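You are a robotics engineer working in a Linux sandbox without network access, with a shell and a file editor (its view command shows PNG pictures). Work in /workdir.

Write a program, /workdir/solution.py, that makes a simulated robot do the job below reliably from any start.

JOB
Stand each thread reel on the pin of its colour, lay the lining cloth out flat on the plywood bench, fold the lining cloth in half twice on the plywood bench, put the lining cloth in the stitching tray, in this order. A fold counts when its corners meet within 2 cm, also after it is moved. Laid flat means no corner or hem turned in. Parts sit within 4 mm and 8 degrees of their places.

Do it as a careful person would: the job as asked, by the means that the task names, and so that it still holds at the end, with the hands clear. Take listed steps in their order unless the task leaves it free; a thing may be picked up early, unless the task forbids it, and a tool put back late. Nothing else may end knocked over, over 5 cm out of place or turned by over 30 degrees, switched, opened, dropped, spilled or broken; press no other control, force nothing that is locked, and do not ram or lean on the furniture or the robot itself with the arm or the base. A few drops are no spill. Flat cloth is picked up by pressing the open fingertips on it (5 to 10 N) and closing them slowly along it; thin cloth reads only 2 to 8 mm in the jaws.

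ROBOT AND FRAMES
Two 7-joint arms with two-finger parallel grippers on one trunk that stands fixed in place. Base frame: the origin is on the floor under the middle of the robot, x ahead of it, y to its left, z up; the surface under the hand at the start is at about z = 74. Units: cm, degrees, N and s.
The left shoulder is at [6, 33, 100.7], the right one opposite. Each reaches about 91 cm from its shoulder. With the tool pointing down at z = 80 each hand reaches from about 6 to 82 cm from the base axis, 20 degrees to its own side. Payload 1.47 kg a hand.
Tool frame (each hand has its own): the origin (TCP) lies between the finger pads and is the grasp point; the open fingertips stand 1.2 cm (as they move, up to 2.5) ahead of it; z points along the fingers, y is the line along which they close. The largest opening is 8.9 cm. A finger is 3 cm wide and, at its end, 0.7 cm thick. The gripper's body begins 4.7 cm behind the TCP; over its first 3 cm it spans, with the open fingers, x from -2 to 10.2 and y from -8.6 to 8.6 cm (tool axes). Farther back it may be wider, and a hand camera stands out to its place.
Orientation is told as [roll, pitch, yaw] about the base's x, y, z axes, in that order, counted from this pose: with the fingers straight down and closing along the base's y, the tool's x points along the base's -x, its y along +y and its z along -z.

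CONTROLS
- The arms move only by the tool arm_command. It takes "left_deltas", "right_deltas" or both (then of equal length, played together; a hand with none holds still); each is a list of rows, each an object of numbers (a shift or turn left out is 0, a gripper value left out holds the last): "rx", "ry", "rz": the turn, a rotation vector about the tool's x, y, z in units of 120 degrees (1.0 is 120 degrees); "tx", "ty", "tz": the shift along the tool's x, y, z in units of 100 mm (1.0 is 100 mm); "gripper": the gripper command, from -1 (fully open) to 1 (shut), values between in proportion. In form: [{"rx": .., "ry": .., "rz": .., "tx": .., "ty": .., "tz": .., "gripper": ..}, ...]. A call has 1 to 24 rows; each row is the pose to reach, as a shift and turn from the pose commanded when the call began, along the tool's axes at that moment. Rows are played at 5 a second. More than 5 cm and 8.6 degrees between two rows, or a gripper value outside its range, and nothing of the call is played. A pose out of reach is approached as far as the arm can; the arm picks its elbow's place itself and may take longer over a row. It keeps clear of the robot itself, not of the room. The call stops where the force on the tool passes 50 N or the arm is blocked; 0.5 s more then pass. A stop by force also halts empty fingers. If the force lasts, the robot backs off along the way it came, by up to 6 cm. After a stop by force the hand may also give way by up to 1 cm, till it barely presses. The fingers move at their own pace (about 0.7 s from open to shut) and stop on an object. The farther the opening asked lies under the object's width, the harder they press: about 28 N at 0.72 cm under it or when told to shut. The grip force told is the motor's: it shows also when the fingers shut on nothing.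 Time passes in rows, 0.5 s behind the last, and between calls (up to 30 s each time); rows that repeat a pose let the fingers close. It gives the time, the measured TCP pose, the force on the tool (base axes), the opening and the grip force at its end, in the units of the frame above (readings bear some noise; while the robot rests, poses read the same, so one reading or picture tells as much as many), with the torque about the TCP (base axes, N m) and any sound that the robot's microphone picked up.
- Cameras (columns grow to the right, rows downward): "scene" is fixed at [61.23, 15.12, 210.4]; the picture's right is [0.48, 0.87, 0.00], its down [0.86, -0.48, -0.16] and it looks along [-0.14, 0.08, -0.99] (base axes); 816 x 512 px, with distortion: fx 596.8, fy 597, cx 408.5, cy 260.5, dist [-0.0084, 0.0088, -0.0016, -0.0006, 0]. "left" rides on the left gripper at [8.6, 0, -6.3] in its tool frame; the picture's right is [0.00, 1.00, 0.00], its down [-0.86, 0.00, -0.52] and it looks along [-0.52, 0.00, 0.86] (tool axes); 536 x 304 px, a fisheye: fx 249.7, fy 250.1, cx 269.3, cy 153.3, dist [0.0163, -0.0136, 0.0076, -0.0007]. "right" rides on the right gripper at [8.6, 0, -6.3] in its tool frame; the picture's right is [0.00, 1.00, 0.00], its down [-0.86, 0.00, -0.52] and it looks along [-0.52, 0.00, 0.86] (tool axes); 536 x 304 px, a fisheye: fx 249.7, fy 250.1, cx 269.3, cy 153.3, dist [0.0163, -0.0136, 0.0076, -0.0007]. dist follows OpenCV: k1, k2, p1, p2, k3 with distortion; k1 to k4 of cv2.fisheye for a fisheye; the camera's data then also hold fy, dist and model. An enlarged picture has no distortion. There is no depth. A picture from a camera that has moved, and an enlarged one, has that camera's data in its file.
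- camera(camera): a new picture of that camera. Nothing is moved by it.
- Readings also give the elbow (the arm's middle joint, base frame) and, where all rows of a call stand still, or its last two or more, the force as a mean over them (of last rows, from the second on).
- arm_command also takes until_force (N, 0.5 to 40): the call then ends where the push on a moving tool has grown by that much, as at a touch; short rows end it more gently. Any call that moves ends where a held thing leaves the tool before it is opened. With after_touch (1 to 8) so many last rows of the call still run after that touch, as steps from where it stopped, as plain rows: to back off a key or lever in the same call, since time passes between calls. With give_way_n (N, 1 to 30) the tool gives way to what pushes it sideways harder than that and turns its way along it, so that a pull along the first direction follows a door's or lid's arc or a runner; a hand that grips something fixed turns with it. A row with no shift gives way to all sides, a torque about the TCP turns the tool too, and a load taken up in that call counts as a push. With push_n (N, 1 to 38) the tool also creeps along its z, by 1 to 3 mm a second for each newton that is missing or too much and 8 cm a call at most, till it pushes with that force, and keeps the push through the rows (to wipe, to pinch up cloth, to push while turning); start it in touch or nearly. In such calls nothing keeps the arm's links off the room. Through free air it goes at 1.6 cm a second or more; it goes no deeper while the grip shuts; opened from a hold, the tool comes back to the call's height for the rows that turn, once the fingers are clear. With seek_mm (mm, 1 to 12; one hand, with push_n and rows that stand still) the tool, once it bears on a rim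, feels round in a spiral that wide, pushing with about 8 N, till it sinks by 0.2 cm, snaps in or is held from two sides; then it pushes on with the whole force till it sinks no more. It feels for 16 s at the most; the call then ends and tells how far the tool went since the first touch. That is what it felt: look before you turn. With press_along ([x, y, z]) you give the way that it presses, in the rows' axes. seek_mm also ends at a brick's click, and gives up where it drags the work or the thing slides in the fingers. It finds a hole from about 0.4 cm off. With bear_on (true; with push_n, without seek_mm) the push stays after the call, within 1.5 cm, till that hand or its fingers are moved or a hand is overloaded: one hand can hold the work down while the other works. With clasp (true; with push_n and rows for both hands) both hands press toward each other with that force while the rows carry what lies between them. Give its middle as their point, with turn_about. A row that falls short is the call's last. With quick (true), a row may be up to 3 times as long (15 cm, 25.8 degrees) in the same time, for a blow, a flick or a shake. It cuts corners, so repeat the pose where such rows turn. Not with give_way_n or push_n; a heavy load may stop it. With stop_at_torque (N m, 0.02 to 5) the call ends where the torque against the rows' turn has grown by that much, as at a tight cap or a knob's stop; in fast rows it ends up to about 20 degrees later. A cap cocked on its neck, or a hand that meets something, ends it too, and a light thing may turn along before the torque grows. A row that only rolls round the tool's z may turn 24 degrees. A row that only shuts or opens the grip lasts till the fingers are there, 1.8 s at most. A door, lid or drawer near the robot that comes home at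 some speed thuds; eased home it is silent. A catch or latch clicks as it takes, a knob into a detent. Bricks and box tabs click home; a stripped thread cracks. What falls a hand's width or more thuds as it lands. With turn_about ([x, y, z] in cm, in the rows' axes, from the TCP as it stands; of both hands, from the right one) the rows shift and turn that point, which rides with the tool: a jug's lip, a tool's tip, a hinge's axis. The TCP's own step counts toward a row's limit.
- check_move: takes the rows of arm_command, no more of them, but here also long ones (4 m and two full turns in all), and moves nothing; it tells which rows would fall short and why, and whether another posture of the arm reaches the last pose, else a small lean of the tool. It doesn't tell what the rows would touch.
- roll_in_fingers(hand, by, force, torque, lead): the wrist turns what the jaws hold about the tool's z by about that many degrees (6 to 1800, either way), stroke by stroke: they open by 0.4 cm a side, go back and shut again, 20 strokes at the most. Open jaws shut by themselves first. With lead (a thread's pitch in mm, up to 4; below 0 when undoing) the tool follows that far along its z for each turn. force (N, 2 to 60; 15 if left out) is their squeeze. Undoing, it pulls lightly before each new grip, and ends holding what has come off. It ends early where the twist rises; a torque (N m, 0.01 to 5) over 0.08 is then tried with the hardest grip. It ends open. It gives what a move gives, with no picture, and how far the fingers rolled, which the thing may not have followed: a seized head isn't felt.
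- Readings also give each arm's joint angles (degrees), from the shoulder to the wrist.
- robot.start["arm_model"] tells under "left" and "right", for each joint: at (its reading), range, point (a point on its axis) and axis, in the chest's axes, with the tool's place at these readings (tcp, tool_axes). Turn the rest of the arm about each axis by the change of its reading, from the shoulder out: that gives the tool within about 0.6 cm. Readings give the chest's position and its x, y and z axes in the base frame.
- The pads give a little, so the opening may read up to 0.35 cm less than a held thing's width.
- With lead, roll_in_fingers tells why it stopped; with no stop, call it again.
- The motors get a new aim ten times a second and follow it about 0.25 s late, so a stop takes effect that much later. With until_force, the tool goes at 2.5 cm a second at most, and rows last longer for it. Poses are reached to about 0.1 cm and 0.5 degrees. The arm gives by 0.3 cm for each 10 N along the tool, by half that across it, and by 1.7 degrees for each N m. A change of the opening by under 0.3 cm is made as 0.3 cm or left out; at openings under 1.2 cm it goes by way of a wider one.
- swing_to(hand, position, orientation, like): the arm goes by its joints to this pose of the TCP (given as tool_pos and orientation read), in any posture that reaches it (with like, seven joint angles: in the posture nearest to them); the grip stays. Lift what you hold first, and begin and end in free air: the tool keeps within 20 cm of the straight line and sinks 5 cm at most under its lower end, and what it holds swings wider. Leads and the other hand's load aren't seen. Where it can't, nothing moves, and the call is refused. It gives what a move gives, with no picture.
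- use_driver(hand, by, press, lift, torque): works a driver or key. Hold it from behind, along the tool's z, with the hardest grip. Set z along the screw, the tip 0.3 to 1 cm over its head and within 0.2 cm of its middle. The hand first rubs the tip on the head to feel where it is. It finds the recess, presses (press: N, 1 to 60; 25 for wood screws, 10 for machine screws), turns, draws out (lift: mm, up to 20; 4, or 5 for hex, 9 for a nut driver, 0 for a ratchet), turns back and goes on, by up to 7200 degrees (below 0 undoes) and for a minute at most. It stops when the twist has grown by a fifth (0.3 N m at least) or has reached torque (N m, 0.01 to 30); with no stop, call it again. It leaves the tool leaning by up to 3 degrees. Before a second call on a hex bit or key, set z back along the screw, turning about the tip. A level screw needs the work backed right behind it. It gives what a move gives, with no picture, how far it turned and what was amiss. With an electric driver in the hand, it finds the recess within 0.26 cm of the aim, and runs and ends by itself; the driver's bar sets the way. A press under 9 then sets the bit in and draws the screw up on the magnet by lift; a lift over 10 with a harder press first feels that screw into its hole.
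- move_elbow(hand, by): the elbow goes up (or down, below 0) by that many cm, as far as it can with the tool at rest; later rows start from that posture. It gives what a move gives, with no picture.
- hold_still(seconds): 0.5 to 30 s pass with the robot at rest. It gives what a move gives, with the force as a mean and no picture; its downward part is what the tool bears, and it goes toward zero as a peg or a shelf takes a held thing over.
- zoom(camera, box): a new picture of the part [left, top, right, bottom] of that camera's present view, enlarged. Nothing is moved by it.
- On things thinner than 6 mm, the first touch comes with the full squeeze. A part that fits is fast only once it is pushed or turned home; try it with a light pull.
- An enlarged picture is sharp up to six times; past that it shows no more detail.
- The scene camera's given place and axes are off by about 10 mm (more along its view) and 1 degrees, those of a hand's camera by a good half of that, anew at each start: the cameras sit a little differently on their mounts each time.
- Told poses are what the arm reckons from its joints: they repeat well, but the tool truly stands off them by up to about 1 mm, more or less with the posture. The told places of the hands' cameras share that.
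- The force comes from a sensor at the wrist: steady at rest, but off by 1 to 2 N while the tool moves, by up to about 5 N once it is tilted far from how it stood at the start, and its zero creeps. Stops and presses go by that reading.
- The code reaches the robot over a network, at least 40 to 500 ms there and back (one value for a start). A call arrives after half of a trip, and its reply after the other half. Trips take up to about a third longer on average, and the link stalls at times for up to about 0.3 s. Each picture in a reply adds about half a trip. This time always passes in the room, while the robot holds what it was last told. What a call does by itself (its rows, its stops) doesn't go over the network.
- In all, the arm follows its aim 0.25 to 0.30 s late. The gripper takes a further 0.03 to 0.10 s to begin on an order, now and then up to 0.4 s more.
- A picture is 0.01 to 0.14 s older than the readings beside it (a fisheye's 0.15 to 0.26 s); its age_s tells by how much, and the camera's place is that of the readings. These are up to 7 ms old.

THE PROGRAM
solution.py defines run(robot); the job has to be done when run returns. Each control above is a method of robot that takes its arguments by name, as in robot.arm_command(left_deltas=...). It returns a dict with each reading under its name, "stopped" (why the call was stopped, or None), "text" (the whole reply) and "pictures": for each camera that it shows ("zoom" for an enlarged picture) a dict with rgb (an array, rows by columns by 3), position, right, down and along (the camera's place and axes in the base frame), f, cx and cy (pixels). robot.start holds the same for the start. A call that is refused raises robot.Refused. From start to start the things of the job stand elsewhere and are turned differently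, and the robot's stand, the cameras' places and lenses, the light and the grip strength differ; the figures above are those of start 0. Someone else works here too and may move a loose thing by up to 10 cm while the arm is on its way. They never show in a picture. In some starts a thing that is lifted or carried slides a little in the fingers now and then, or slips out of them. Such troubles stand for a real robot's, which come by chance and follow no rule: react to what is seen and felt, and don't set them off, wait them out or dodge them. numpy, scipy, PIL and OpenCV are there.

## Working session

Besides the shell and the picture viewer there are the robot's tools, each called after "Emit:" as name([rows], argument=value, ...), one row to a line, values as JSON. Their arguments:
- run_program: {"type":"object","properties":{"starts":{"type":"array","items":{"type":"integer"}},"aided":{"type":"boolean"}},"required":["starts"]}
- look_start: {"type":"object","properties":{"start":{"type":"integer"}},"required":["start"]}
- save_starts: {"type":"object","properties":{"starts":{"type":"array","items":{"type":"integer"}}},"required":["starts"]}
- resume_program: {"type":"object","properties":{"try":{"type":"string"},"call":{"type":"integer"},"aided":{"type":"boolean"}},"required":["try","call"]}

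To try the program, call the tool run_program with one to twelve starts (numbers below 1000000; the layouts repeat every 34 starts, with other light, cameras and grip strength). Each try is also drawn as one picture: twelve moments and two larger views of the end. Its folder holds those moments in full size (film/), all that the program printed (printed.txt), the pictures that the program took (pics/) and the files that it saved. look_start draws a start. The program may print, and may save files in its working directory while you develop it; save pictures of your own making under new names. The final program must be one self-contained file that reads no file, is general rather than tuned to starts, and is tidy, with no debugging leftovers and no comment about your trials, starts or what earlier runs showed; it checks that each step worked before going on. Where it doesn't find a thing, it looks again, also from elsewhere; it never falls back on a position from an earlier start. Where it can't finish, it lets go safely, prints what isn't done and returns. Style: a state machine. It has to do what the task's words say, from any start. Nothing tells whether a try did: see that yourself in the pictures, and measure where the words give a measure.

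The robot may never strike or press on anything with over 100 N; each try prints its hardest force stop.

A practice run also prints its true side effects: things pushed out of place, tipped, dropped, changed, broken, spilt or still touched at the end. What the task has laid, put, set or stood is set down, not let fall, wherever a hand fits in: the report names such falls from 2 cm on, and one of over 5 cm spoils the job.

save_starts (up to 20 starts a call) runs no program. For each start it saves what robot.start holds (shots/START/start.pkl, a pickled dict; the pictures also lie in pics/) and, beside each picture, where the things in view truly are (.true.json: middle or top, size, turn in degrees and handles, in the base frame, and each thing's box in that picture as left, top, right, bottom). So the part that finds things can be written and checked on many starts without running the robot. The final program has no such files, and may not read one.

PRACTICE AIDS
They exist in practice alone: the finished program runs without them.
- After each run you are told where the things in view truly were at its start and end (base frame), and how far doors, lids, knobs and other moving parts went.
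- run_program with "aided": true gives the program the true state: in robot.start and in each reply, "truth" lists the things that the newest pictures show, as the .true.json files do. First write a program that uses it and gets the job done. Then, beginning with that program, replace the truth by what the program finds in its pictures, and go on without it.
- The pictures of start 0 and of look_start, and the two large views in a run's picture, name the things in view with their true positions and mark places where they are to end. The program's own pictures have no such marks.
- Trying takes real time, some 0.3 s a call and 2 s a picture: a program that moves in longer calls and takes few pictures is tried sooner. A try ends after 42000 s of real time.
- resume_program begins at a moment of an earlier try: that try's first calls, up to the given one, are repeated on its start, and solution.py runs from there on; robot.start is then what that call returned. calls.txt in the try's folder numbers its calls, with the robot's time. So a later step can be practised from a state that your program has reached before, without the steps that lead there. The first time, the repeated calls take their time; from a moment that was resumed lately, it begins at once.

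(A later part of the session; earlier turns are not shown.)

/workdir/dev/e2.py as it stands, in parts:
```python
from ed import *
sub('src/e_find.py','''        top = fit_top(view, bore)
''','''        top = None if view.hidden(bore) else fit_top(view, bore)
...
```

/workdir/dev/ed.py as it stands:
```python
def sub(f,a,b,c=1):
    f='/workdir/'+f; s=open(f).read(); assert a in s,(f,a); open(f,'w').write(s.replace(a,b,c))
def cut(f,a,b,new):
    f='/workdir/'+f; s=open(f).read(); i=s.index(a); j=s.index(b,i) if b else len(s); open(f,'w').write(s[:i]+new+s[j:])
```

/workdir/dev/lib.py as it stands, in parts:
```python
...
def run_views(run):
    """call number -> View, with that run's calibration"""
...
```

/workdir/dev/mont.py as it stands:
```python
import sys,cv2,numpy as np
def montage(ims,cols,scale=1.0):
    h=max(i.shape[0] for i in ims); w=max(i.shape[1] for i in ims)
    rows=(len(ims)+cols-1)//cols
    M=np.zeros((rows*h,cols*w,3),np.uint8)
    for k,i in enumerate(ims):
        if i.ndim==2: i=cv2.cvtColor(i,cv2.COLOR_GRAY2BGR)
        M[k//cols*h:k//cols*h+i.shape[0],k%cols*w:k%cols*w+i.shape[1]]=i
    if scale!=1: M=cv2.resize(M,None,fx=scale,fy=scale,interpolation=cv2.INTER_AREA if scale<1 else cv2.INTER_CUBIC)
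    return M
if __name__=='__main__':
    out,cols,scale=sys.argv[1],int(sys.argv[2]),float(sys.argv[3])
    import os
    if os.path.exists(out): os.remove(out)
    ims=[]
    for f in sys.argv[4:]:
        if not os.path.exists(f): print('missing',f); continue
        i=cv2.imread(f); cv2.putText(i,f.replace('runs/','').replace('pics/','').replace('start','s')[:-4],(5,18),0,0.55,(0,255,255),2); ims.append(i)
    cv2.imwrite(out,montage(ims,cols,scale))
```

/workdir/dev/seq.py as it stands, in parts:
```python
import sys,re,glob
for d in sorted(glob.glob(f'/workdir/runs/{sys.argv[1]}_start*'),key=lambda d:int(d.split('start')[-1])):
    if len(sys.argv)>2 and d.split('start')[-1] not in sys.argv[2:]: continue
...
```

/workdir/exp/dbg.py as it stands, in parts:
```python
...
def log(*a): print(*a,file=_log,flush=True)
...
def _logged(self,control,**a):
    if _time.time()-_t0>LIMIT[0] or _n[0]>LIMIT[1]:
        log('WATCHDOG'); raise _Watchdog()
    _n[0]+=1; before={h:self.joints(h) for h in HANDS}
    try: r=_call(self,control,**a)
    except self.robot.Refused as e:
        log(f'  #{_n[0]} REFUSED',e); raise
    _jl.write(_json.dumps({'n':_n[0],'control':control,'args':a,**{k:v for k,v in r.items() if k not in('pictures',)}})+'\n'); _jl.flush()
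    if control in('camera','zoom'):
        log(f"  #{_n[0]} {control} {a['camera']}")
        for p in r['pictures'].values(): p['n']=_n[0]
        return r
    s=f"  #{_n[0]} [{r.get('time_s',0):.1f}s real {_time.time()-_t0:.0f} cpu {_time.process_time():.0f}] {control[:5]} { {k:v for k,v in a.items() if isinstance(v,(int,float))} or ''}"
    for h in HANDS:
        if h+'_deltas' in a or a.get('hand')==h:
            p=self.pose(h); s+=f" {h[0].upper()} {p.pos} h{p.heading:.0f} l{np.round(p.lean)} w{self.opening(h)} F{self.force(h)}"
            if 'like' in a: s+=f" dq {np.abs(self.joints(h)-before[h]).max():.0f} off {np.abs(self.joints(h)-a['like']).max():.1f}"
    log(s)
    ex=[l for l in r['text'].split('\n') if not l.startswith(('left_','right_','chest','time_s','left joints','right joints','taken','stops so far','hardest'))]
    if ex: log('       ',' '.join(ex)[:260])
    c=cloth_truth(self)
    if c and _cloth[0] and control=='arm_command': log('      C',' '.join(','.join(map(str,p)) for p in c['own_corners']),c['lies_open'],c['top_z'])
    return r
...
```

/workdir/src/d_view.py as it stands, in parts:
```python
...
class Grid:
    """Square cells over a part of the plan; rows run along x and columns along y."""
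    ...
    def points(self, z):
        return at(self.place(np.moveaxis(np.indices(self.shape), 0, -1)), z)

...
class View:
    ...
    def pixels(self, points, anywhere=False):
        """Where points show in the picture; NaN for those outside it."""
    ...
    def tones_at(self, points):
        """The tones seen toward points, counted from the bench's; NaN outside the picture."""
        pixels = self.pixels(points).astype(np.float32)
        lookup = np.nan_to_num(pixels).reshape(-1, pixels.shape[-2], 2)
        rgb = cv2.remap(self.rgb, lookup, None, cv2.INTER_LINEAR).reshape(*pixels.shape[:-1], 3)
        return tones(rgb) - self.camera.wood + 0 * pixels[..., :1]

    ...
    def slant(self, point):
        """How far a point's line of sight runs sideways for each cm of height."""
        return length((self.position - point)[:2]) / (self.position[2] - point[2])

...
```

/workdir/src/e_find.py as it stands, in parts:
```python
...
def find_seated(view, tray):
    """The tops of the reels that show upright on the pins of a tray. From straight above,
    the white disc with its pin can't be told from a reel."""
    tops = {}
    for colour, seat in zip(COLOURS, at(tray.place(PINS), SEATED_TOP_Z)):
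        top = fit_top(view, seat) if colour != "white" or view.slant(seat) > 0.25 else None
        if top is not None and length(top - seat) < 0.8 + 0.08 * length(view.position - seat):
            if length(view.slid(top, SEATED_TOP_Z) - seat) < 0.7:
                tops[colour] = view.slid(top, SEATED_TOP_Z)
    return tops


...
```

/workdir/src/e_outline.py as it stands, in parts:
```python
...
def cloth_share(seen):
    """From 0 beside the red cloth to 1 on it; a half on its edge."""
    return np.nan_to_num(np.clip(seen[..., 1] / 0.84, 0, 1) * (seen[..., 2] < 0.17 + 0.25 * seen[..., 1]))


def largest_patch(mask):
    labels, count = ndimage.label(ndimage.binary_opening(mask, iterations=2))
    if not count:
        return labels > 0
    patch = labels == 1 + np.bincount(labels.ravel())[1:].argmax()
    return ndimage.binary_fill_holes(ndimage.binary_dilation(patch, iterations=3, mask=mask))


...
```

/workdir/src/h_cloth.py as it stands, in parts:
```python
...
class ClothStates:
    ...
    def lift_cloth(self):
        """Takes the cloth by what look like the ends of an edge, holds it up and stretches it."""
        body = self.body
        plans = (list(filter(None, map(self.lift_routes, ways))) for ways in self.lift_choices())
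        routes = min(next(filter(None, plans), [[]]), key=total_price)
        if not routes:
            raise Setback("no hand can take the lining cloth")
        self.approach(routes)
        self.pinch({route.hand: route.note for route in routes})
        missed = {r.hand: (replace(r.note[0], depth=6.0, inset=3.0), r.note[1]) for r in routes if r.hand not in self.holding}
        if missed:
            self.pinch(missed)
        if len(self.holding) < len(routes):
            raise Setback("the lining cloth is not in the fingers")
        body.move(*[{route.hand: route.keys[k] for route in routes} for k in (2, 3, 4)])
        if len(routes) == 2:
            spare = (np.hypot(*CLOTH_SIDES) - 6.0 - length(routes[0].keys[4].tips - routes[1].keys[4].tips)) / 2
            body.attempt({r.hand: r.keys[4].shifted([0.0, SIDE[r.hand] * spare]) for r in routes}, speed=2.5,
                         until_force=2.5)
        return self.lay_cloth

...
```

View /workdir/tmp/a.png

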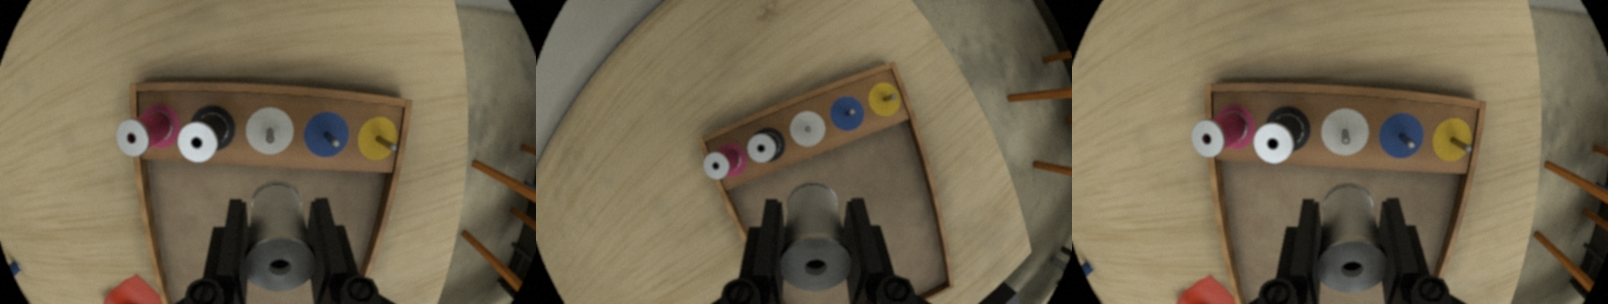

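```bash
cd /workdir/dev; python - <<'EOF'
from ed import *
sub('src/e_find.py','view.slant(seat) > 0.25','view.slant(seat) > 0.36')
EOF
cat ../exp/x1.py; for s in 1 3; do echo == $s; awk '/begin_cloth/{f=1} f' ../runs/008_start$s/log.txt | grep -v -e '^CAM' -e '^PLACE' -e 'camera' -e zoom -e swing -e 'the arm went' -e 'You are' | awk '/STATE fold_cloth/{g=1} g' | grep -e STATE -e '^      C' -e PINCH -e SEEN -e LOOK -e SETB -e arm_c | sed 's/real [0-9]* cpu [0-9]*//' | cut -c1-190 | head -52; done
```

```text
def _chk(self):
    p=self.place; b=self.body
    p.park('left')
    for y in (20,50):
        try:
            r=b.best_route('right',[(abs(t-105)+abs(z-100),[Pose.tilted(at(p.corner+[40,y],z),0,t)]) for t in (105,95,85) for z in (100,96,104)],8.9,p.overall()); p.go(r); p.look('right')
        except Setback as e: log(e)
    p.park('right'); p.look('scene')
    log('FINAL',[(*t['centre'],t['tilt']) for t in truth(b,'thread reel')],truth(b,'stitching tray'))
_chk.__name__='final'
Job.check_reels=_chk
== 1
STATE fold_cloth
  #222 [436.7s ] arm_c  L [69.41 30.65 83.12] h91 l[0. 0.] w5.48 F[-0.3  0.   0.1] R [70.05 -2.58 83.5 ] h-89 l[-0. 14.] w5.48 F[ 0.2  0.5 -0.2]
      C 28.9,32.8,75.9 28.6,-3.5,75.1 70.9,-3.8,76.0 70.4,31.7,76.1 0.99 76.1
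  SEEN [71.34 -4.02] -> [71.32 -4.04]
  SEEN [70.57 32.66] -> [70.83 32.54]
  #225 [439.0s ] arm_c  L [69.64 30.41 76.4 ] h91 l[ 0. -0.] w5.48 F[-0.2  0.2  2.5] R [70.04 -2.52 76.55] h-89 l[-0. 14.] w5.48 F[0.6 0.5 1.6]
      C 28.9,32.8,75.9 28.6,-3.5,75.1 70.9,-3.8,76.0 70.4,31.6,76.1 0.99 76.1
  #226 [443.6s ] arm_c  L [66.82 30.47 78.2 ] h91 l[-0. -0.] w0.15 F[-0.4 -0.2  0.1] R [67.3  -2.77 78.56] h-89 l[-0. 14.] w0.18 F[ 0.1  0.8 -0.1]
      C 29.4,33.1,75.9 28.6,-3.6,74.9 67.3,-3.2,78.1 66.8,30.0,78.9 0.92 78.9
  PINCH right corner [71.32 -4.04] in -179 layers 1 depth 4.0 skew 0.0 h-89 lean [-0. 14.] -> w 0.18
  PINCH left corner [70.83 32.54] in -179 layers 1 depth 4.0 skew 0.0 h91 lean [-0.  0.] -> w 0.15
  #227 [447.1s ] arm_c  L [48.14 30.84 94.07] h91 l[-10.  -0.] w0.15 F[-0.5  0.  -0.1] R [48.09 -2.49 94.4 ] h-89 l[-0. 14.] w0.18 F[ 0.1  0.9 -0.1]
      C 29.4,33.1,75.9 28.6,-3.6,74.9 48.1,-2.9,93.9 48.2,30.4,94.7 0.51 94.7
  SEEN [28.46 -3.67] -> [27.91 -3.62]
  SEEN [28.18 33.13] -> [28.13 32.71]
  #230 [450.0s ] arm_c  L [32.6  30.78 79.26] h90 l[-18.  -0.] w0.15 F[-0.3  0.   0.2] R [31.56 -2.13 79.49] h-90 l[-0. 14.] w0.18 F[ 0.2  0.2 -0.1]
      C 29.3,33.1,75.9 28.4,-3.6,74.9 31.6,-2.5,79.0 32.8,30.4,79.9 0.48 79.9
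  SEEN [27.91 -3.62] -> [28.21 -3.74]
  SEEN [28.13 32.71] -> [28.51 32.48]
  #233 [451.5s ] arm_c  L [33.07 30.43 77.46] h91 l[-18.   0.] w0.15 F[-0.5  0.1  0.5] R [31.95 -2.25 77.67] h-90 l[ 0. 14.] w0.18 F[0.1 0.3 0.2]
      C 29.5,33.2,75.8 28.4,-3.6,74.9 32.0,-2.6,77.2 33.3,30.1,78.1 0.48 78.1
  #234 [454.4s ] arm_c  L [30.18 30.64 90.99] h91 l[-18.  -0.] w4.44 F[-0.4  0.4 -0.4] R [29.18 -2.34 90.95] h-90 l[ 0. 14.] w4.51 F[0.  0.3 0. ]
      C 28.6,33.4,74.2 28.2,-3.6,74.1 27.8,-3.5,74.1 27.0,31.5,74.1 0.49 75.8
STATE look_at_cloth
  LOOK #238 area 791 sides [37.18 21.36 37.6  20.66] uneven 1.2 folds 1 way [-1.   -0.02] stuck 0 (0.49, [[28.6, 33.4, 74.2], [28.2, -3.6, 74.1], [27.8, -3.5, 74.1], [27.0, 31.5, 74.1]])
STATE fold_cloth
  #242 [472.8s ] arm_c  L [47.77 -3.15 83.54] h-1 l[-14.   1.] w5.51 F[-0.6  0.2  0. ] R [29.96 -2.92 83.22] h179 l[0. 1.] w5.51 F[0.3 0.1 0.1]
      C 28.6,33.4,74.2 28.2,-3.6,74.1 27.8,-3.5,74.1 27.0,31.5,74.1 0.49 75.8
  SEEN [27.85 -4.04] -> [28.15 -4.39]
  SEEN [49.21 -4.37] -> [48.99 -4.54]
  #245 [475.1s ] arm_c  L [47.57 -3.28 76.58] h-1 l[-14.   1.] w5.55 F[-0.7  0.   0.8] R [30.2  -3.17 76.31] h179 l[0. 1.] w5.51 F[-0.2  0.2  1.9]
      C 28.6,33.4,74.2 28.2,-3.7,74.1 28.2,-4.6,74.2 27.0,31.5,74.1 0.49 75.8
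  #246 [480.0s ] arm_c  L [47.58 -0.49 78.69] h-1 l[-14.   1.] w0.59 F[-0.5  0.4 -0.2] R [30.03 -0.41 78.28] h179 l[ 0. -0.] w0.18 F[0.1 0.1 0. ]
      C 28.8,33.3,74.2 28.6,-3.1,74.4 28.1,-0.3,75.9 27.3,31.5,74.1 0.47 77.9
  PINCH right corner [28.15 -4.39] in 89 layers 2 depth 4.0 skew 0.0 h179 lean [-0.  0.] -> w 0.18
  PINCH left corner [48.99 -4.54] in 89 layers 2 depth 4.0 skew 0.0 h-1 lean [-14.   0.] -> w 0.59
  #247 [483.2s ] arm_c  L [47.22 15.53 92.54] h-1 l[-14.  10.] w0.59 F[-0.6  0.2  0. ] R [29.94 15.52 92.33] h180 l[-0. 10.] w0.18 F[ 0.3  0.2 -0.3]
      C 28.8,33.3,74.2 45.2,12.9,74.1 27.9,16.0,90.0 27.3,31.5,74.1 0.28 91.7
  SEEN [27.6  33.14] -> [27.35 32.81]
  SEEN [48.26 33.22] -> [48.31 32.82]
  #250 [485.9s ] arm_c  L [46.85 28.26 79.87] h0 l[-14.  18.] w0.59 F[-0.8 -0.1  0.1] R [29.34 28.35 79.65] h180 l[ 0. 18.] w0.18 F[ 0.2 -0.2 -0.2]
      C 28.8,33.3,74.1 45.4,14.8,76.7 27.3,29.1,77.4 27.3,31.5,74.1 0.24 79.1
  SEEN [27.35 32.81] -> [27.3  32.86]
  SEEN [48.31 32.82] -> [48.01 32.87]
  #253 [487.4s ] arm_c  L [46.61 28.38 78.17] h0 l[-14.  18.] w0.59 F[-0.6  0.2  0.9] R [29.37 28.4  77.85] h180 l[ 0. 18.] w0.18 F[0.  0.8 1.5]
      C 28.8,33.3,74.1 45.4,14.9,76.7 27.3,29.2,75.6 27.2,31.5,74.3 0.24 78.3
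  #254 [491.1s ] arm_c  L [46.57 31.26 90.97] h0 l[-14.  18.] w4.51 F[-0.5  0.   0.3] R [29.36 31.12 90.98] h180 l[-0. 18.] w4.48 F[ 0.4  0.1 -0.1]
      C 28.8,33.3,74.1 45.8,15.9,76.8 27.2,33.2,76.2 27.2,31.4,74.3 0.26 78.2
STATE look_at_cloth
  LOOK #259 area 412 sides [19.79 22.11 17.98 21.41] uneven 1.3 folds 2 way [0.02 1.  ] stuck 0 (0.26, [[28.8, 33.3, 74.1], [45.8, 15.9, 76.8], [27.2, 33.2, 76.2], [27.2, 31.4, 74.3]])
STATE carry_cloth
  #262 [507.1s ] arm_c  R [38.62 16.52 83.41] h184 l[-0.  3.] w5.44 F[0.3 0.5 0. ]
== 3
STATE fold_cloth
  #184 [397.9s ] arm_c  L [65.91 32.23 83.42] h6 l[14.  1.] w5.48 F[ 0.3 -0.7 -0.1] R [28.33 28.37 83.58] h6 l[-14.  -2.] w5.48 F[0.2 0.3 0.5]
      C 68.2,33.9,74.2 72.3,-2.8,74.2 29.0,-7.4,74.1 25.8,28.8,74.1 0.98 75.6
  SEEN [25.57 29.13] -> [25.84 28.96]
  SEEN [68.31 33.72] -> [68.26 33.77]
  #187 [400.7s ] arm_c  L [65.97 32.24 76.53] h7 l[14.  2.] w5.48 F[ 0.2 -1.2  0.1] R [28.53 27.95 76.53] h6 l[-14.  -1.] w5.52 F[-0.5 -0.1  3.3]
      C 68.2,33.9,74.2 72.3,-2.8,74.2 29.0,-7.4,74.1 25.6,28.8,74.1 0.98 75.6
  #188 [404.7s ] arm_c  L [66.03 29.56 78.63] h6 l[14.  2.] w0.2 F[ 0.4 -0.6 -0.2] R [28.83 25.21 78.54] h6 l[-14.  -2.] w0.2 F[ 0.   0.5 -0.1]
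      C 67.9,29.8,76.9 72.3,-2.8,74.2 29.1,-7.4,74.1 26.2,25.0,75.9 0.93 77.7
  PINCH right corner [25.84 28.96] in -84 layers 1 depth 4.0 skew 0.0 h6 lean [-14.  -1.] -> w 0.2
  PINCH left corner [68.26 33.77] in -84 layers 1 depth 4.0 skew 0.0 h6 lean [14.  1.] -> w 0.2
  #189 [407.9s ] arm_c  L [67.71 13.42 91.84] h6 l[14.  2.] w0.2 F[-0.3 -0.7 -0.2] R [30.39  9.24 91.76] h6 l[-14.  -1.] w0.2 F[ 0.4  0.4 -0.1]
      C 69.6,13.6,90.1 72.3,-2.8,74.2 29.1,-7.3,74.1 27.8,9.0,89.1 0.52 91.0
  SEEN [29.71 -7.8 ] -> [29.25 -7.95]
  SEEN [72.02 -3.03] -> [72.09 -3.23]
  #192 [410.2s ] arm_c  L [69.16  0.24 79.38] h6 l[14.  1.] w0.2 F[-0.2 -0.4 -0.2] R [31.39 -3.97 79.31] h6 l[-14.  -1.] w0.2 F[ 0.2 -0.2  0.5]
      C 71.0,0.5,77.6 72.1,-3.2,74.2 29.0,-8.0,74.1 28.8,-4.2,76.7 0.47 78.5
  SEEN [29.25 -7.95] -> [28.95 -8.44]
  SEEN [72.09 -3.23] -> [71.88 -3.55]
  #195 [411.4s ] arm_c  L [68.97 -0.23 78.14] h7 l[14.  1.] w0.2 F[ 0.6 -1.   5.2] R [31.09 -4.31 77.66] h7 l[-14.  -1.] w0.2 F[0.6 0.1 0.1]
      C 70.8,0.0,76.4 72.1,-3.2,74.2 29.0,-8.0,74.1 28.5,-4.6,75.1 0.47 76.8
  #196 [415.0s ] arm_c  L [69.25 -2.86 90.45] h6 l[13.  2.] w4.49 F[ 0.  -0.8  0.2] R [31.33 -7.19 91.03] h6 l[-14.  -2.] w4.51 F[ 0.   0.3 -0.3]
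      C 71.5,-5.3,74.8 72.1,-3.2,74.1 29.0,-8.0,74.1 29.3,-8.5,75.2 0.51 75.9
STATE look_at_cloth
  LOOK #200 area 821 sides [18.88 42.93 18.61 43.96] uneven 0.5 folds 1 way [ 0.11 -0.99] stuck 0 (0.51, [[71.5, -5.3, 74.8], [72.1, -3.2, 74.1], [29.0, -8.0, 74.1], [29.3, -8.5, 75.2]])
STATE fold_cloth
  #203 [432.3s ] arm_c  L [28.17  8.35 83.19] h97 l[1. 0.] w5.48 F[0.5 0.  0.4] R [29.99 -7.03 83.54] h-83 l[-1. 14.] w5.52 F[-0.1  0.5  0.2]
      C 71.5,-5.3,74.8 72.1,-3.2,74.1 29.0,-8.0,74.1 29.3,-8.5,75.2 0.51 75.9
  SEEN [28.92 -8.59] -> [28.91 -8.49]
  SEEN [26.78 10.17] -> [27.14  9.28]
  #206 [434.3s ] arm_c  L [28.59  7.4  76.34] h96 l[1. 0.] w5.48 F[-0.1 -0.9  0.8] R [29.93 -6.92 76.57] h-84 l[-1. 14.] w5.57 F[ 0.4 -0.1  1.2]
      C 71.5,-5.3,74.8 72.1,-3.2,74.1 28.9,-7.9,74.1 29.3,-8.7,74.8 0.51 75.9
  #207 [438.3s ] arm_c  L [31.39  7.72 78.37] h96 l[-0.  0.] w1.32 F[ 0.2 -0.6  0. ] R [32.7  -6.64 78.64] h-84 l[-1. 14.] w0.44 F[0.1 0.3 0. ]
      C 71.5,-5.2,74.8 72.0,-3.1,74.1 32.8,-7.5,75.9 32.8,-8.3,76.2 0.47 77.7
  PINCH right corner [28.91 -8.49] in 6 layers 2 depth 4.0 skew 0.0 h-84 lean [-2. 14.] -> w 0.44
  PINCH left corner [27.14  9.28] in 6 layers 2 depth 4.0 skew 0.0 h96 lean [-0.  0.] -> w 1.32
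  #208 [440.9s ] arm_c  L [51.07  9.63 94.78] h95 l[-0. -0.] w1.32 F[ 0.8 -2.4  0.3] R [52.11 -4.99 94.87] h-85 l[-1. 14.] w0.44 F[-0.1  2.4 -0.4]
      C 71.5,-5.2,74.8 72.0,-3.1,74.1 52.1,-5.9,92.2 52.2,-6.7,92.4 0.26 94.0
  SEEN [71.72 -5.21] -> [71.54 -4.82]
  SEEN [70.62 13.37] -> [70.65 12.92]
  #211 [444.1s ] arm_c  L [66.93 10.74 79.55] h94 l[-0.  0.] w1.32 F[ 0.4 -0.6  0.4] R [67.73 -3.63 79.95] h-86 l[-0. 14.] w0.44 F[-0.2  0.2  0.2]
      C 71.5,-5.2,74.7 72.0,-3.1,74.1 67.8,-4.5,77.2 67.8,-5.3,77.5 0.25 79.1
  SEEN [71.54 -4.82] -> [71.58 -4.57]
  SEEN [70.65 12.92] -> [70.68 12.82]
  #214 [446.1s ] arm_c  L [67.02 10.64 77.78] h93 l[ 0. -0.] w1.32 F[ 0.3 -0.3  0.1] R [67.79 -3.37 77.96] h-87 l[-1. 14.] w0.44 F[0.1 0.1 0.7]
      C 71.6,-5.3,74.1 72.0,-3.1,74.1 67.8,-4.2,75.2 67.8,-5.1,75.5 0.25 77.1
  #215 [449.0s ] arm_c  L [69.81 10.72 91.01] h93 l[0. 0.] w4.51 F[-0.1 -0.3  0.3] R [70.46 -3.21 91.08] h-86 l[-1. 14.] w4.44 F[-0.1 -0.1  0.8]
      C 71.7,-6.0,74.1 72.5,-4.0,74.1 72.2,-4.7,75.4 72.9,-5.4,74.7 0.26 76.2
STATE look_at_cloth
  LOOK #220 area 423 sides [21.78 19.45 21.81 18.96] uneven 1.0 folds 2 way [0.99 0.11] stuck 0 (0.26, [[71.7, -6.0, 74.1], [72.5, -4.0, 74.1], [72.2, -4.7, 75.4], [72.9, -5.4, 74.7]])
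STATE carry_cloth
  #223 [467.7s ] arm_c  R [53.51  5.84 83.21] h-96 l[ 2. -0.] w5.52 F[ 0.7 -0.2 -0.1]
```

```bash
cd /workdir/dev; cat > looks.py <<'EOF'
"""montage of the outline pictures: looks.py NNN starts... [min=area]"""
from lib import *
from PIL import Image
args=[a for a in sys.argv[2:] if '=' not in a]; kw=dict(a.split('=') for a in sys.argv[2:] if '=' in a)
S=int(kw.get('size',330)); C=int(kw.get('cols',6)); ims=[]
for d in sorted(glob.glob(f'/workdir/runs/{sys.argv[1]}_start*'),key=lambda d:int(d.split('start')[-1])):
    run=os.path.basename(d); st=run.split('start')[-1]
    if args and st not in args: continue
    V=None
    for l in open(d+'/log.txt'):
        m=re.match(r'  LOOK #(\d+) area (\d+).*uneven ([\d.]+) folds (\w+)',l)
        if not m: continue
        if 'f' in kw and m.group(4)[0] not in kw['f'] and int(m.group(2))<int(kw.get('min',9999)): continue
        V=V or run_views(run); n=max(k for k in V.ns if k<=int(m.group(1)) and V.J[k]['control']=='zoom'); v=V[n]
        g=Grid((15,-70),(105,70),.5); P=g.points(74.2); P=P[largest_patch(cloth_share(v.tones_at(P))>.5)][:,:2]
        c=(P.min(0)+P.max(0))/2; h=(P.max(0)-P.min(0)).max()/2+3
        g=Grid(c-h,c+h,2*h/S); px=np.nan_to_num(v.pixels(g.points(74.2)),nan=-5).astype(np.float32)
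        im=cv2.remap(v.rgb,px,None,cv2.INTER_LINEAR)[:S,:S].copy()
        for t in V.J[n].get('truth',[]):
            if t['name']=='lining cloth':
                for p in t['own_corners']: cv2.circle(im,tuple(((np.array(p[:2])-g.low)/g.cell).astype(int)[::-1].tolist()),3,(0,255,255),1)
        im=np.ascontiguousarray(im[::-1,::-1]); cv2.putText(im,f'{st}#{n} f{m.group(4)[0]} u{m.group(3)}',(3,14),0,.5,(0,0,255),1); ims.append(im)
ims=ims[int(kw.get('skip',0)):][:int(kw.get('n',30))]
while len(ims)%C: ims.append(ims[0]*0)
Image.fromarray(np.vstack([np.hstack(ims[i:i+C]) for i in range(0,len(ims),C)])).save('/workdir/tmp/a.png'); print(len(ims))
EOF
python looks.py 008 f=012 min=1450
```

```text
30
```

View /workdir/tmp/a.png

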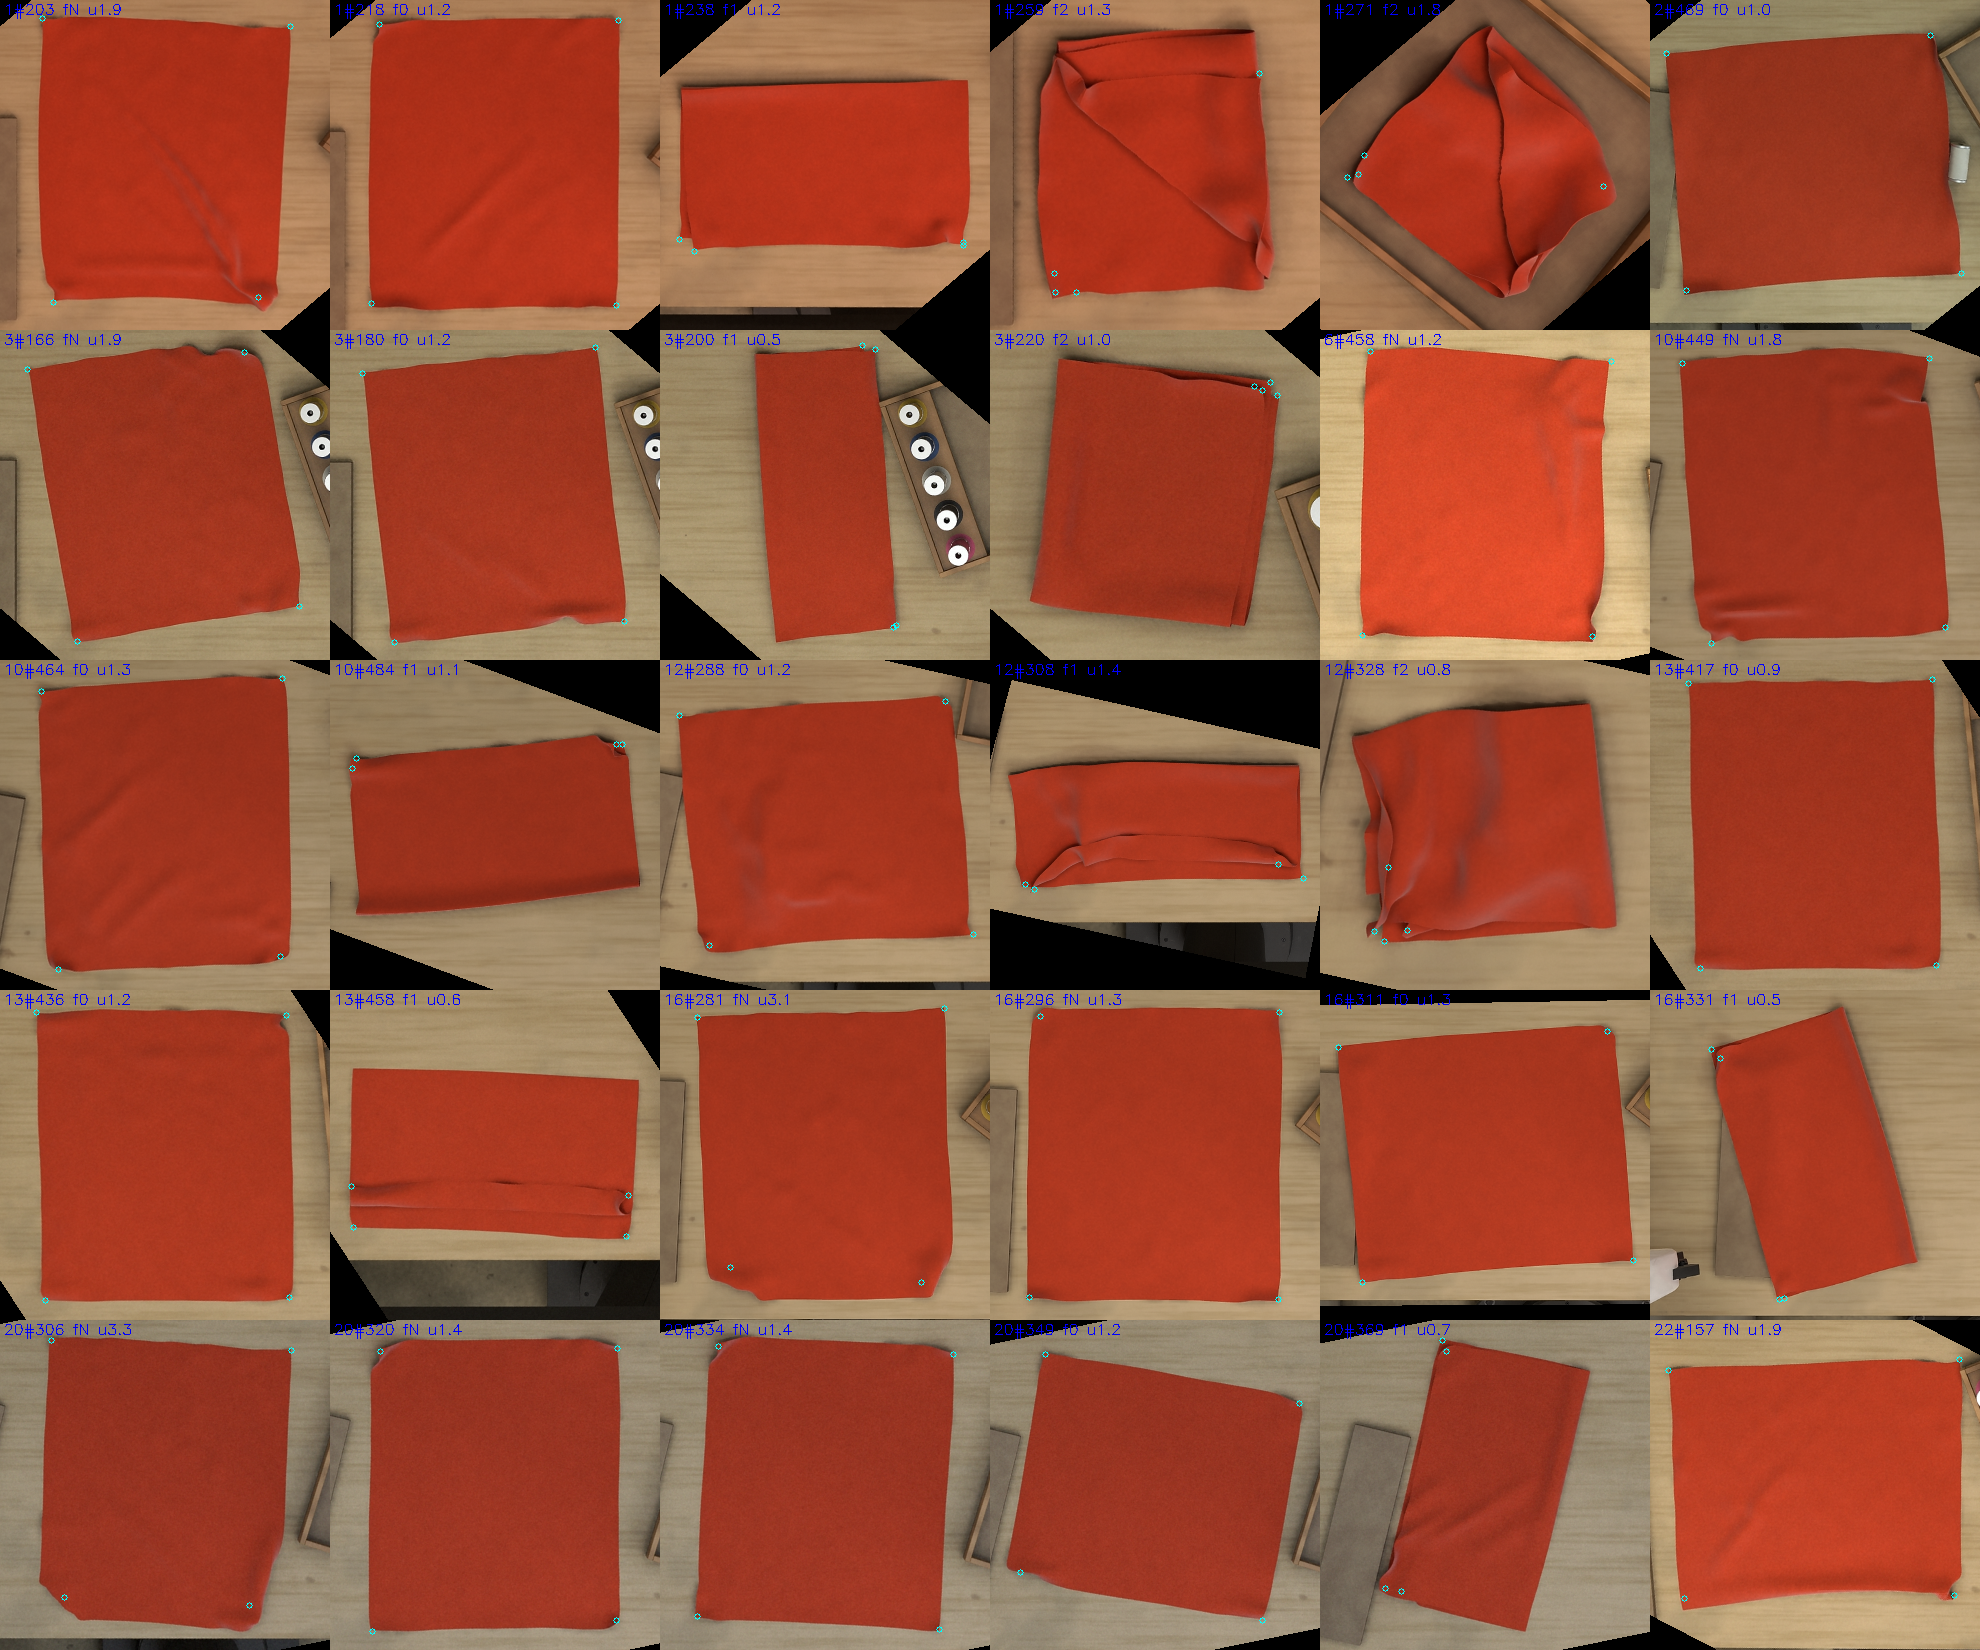

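```bash
cd /workdir/dev; cat > pics.py <<'EOF'
"""pics.py run:n,n,n run:n ... [cols=4] [crop=l,t,r,b] [scale=1]"""
from lib import *
from PIL import Image
kw=dict(a.split('=') for a in sys.argv[1:] if '=' in a); C=int(kw.get('cols',4)); ims=[]
for a in sys.argv[1:]:
    if '=' in a: continue
    run,ns=a.split(':'); V=run_views(run.replace('_','_start'))
    for n in ns.split(','):
      for n in ([k for k in V.ns if int(n.split('-')[0])<=k<=int(n.split('-')[1])] if '-' in n else [int(n)]):
        im=cv2.resize(V[n].rgb,(536,304))
        if 'crop' in kw: l,t,r,b=map(int,kw['crop'].split(',')); im=im[t:b,l:r]
        s=float(kw.get('scale',1)); im=cv2.resize(im,None,fx=s,fy=s,interpolation=cv2.INTER_CUBIC); cv2.putText(im,f'{run}#{n}',(3,14),0,.5,(0,255,255),1); ims.append(im)
while len(ims)%C: ims.append(ims[0]*0)
Image.fromarray(np.vstack([np.hstack(ims[i:i+C]) for i in range(0,len(ims),C)])).save('/workdir/tmp/a.png'); print(len(ims))
EOF
python pics.py 008_1:223,224,228,229,231,232 008_13:448,449,451,452 008_12:301,302 crop=90,30,450,304 scale=1.25
```

```text
12
```

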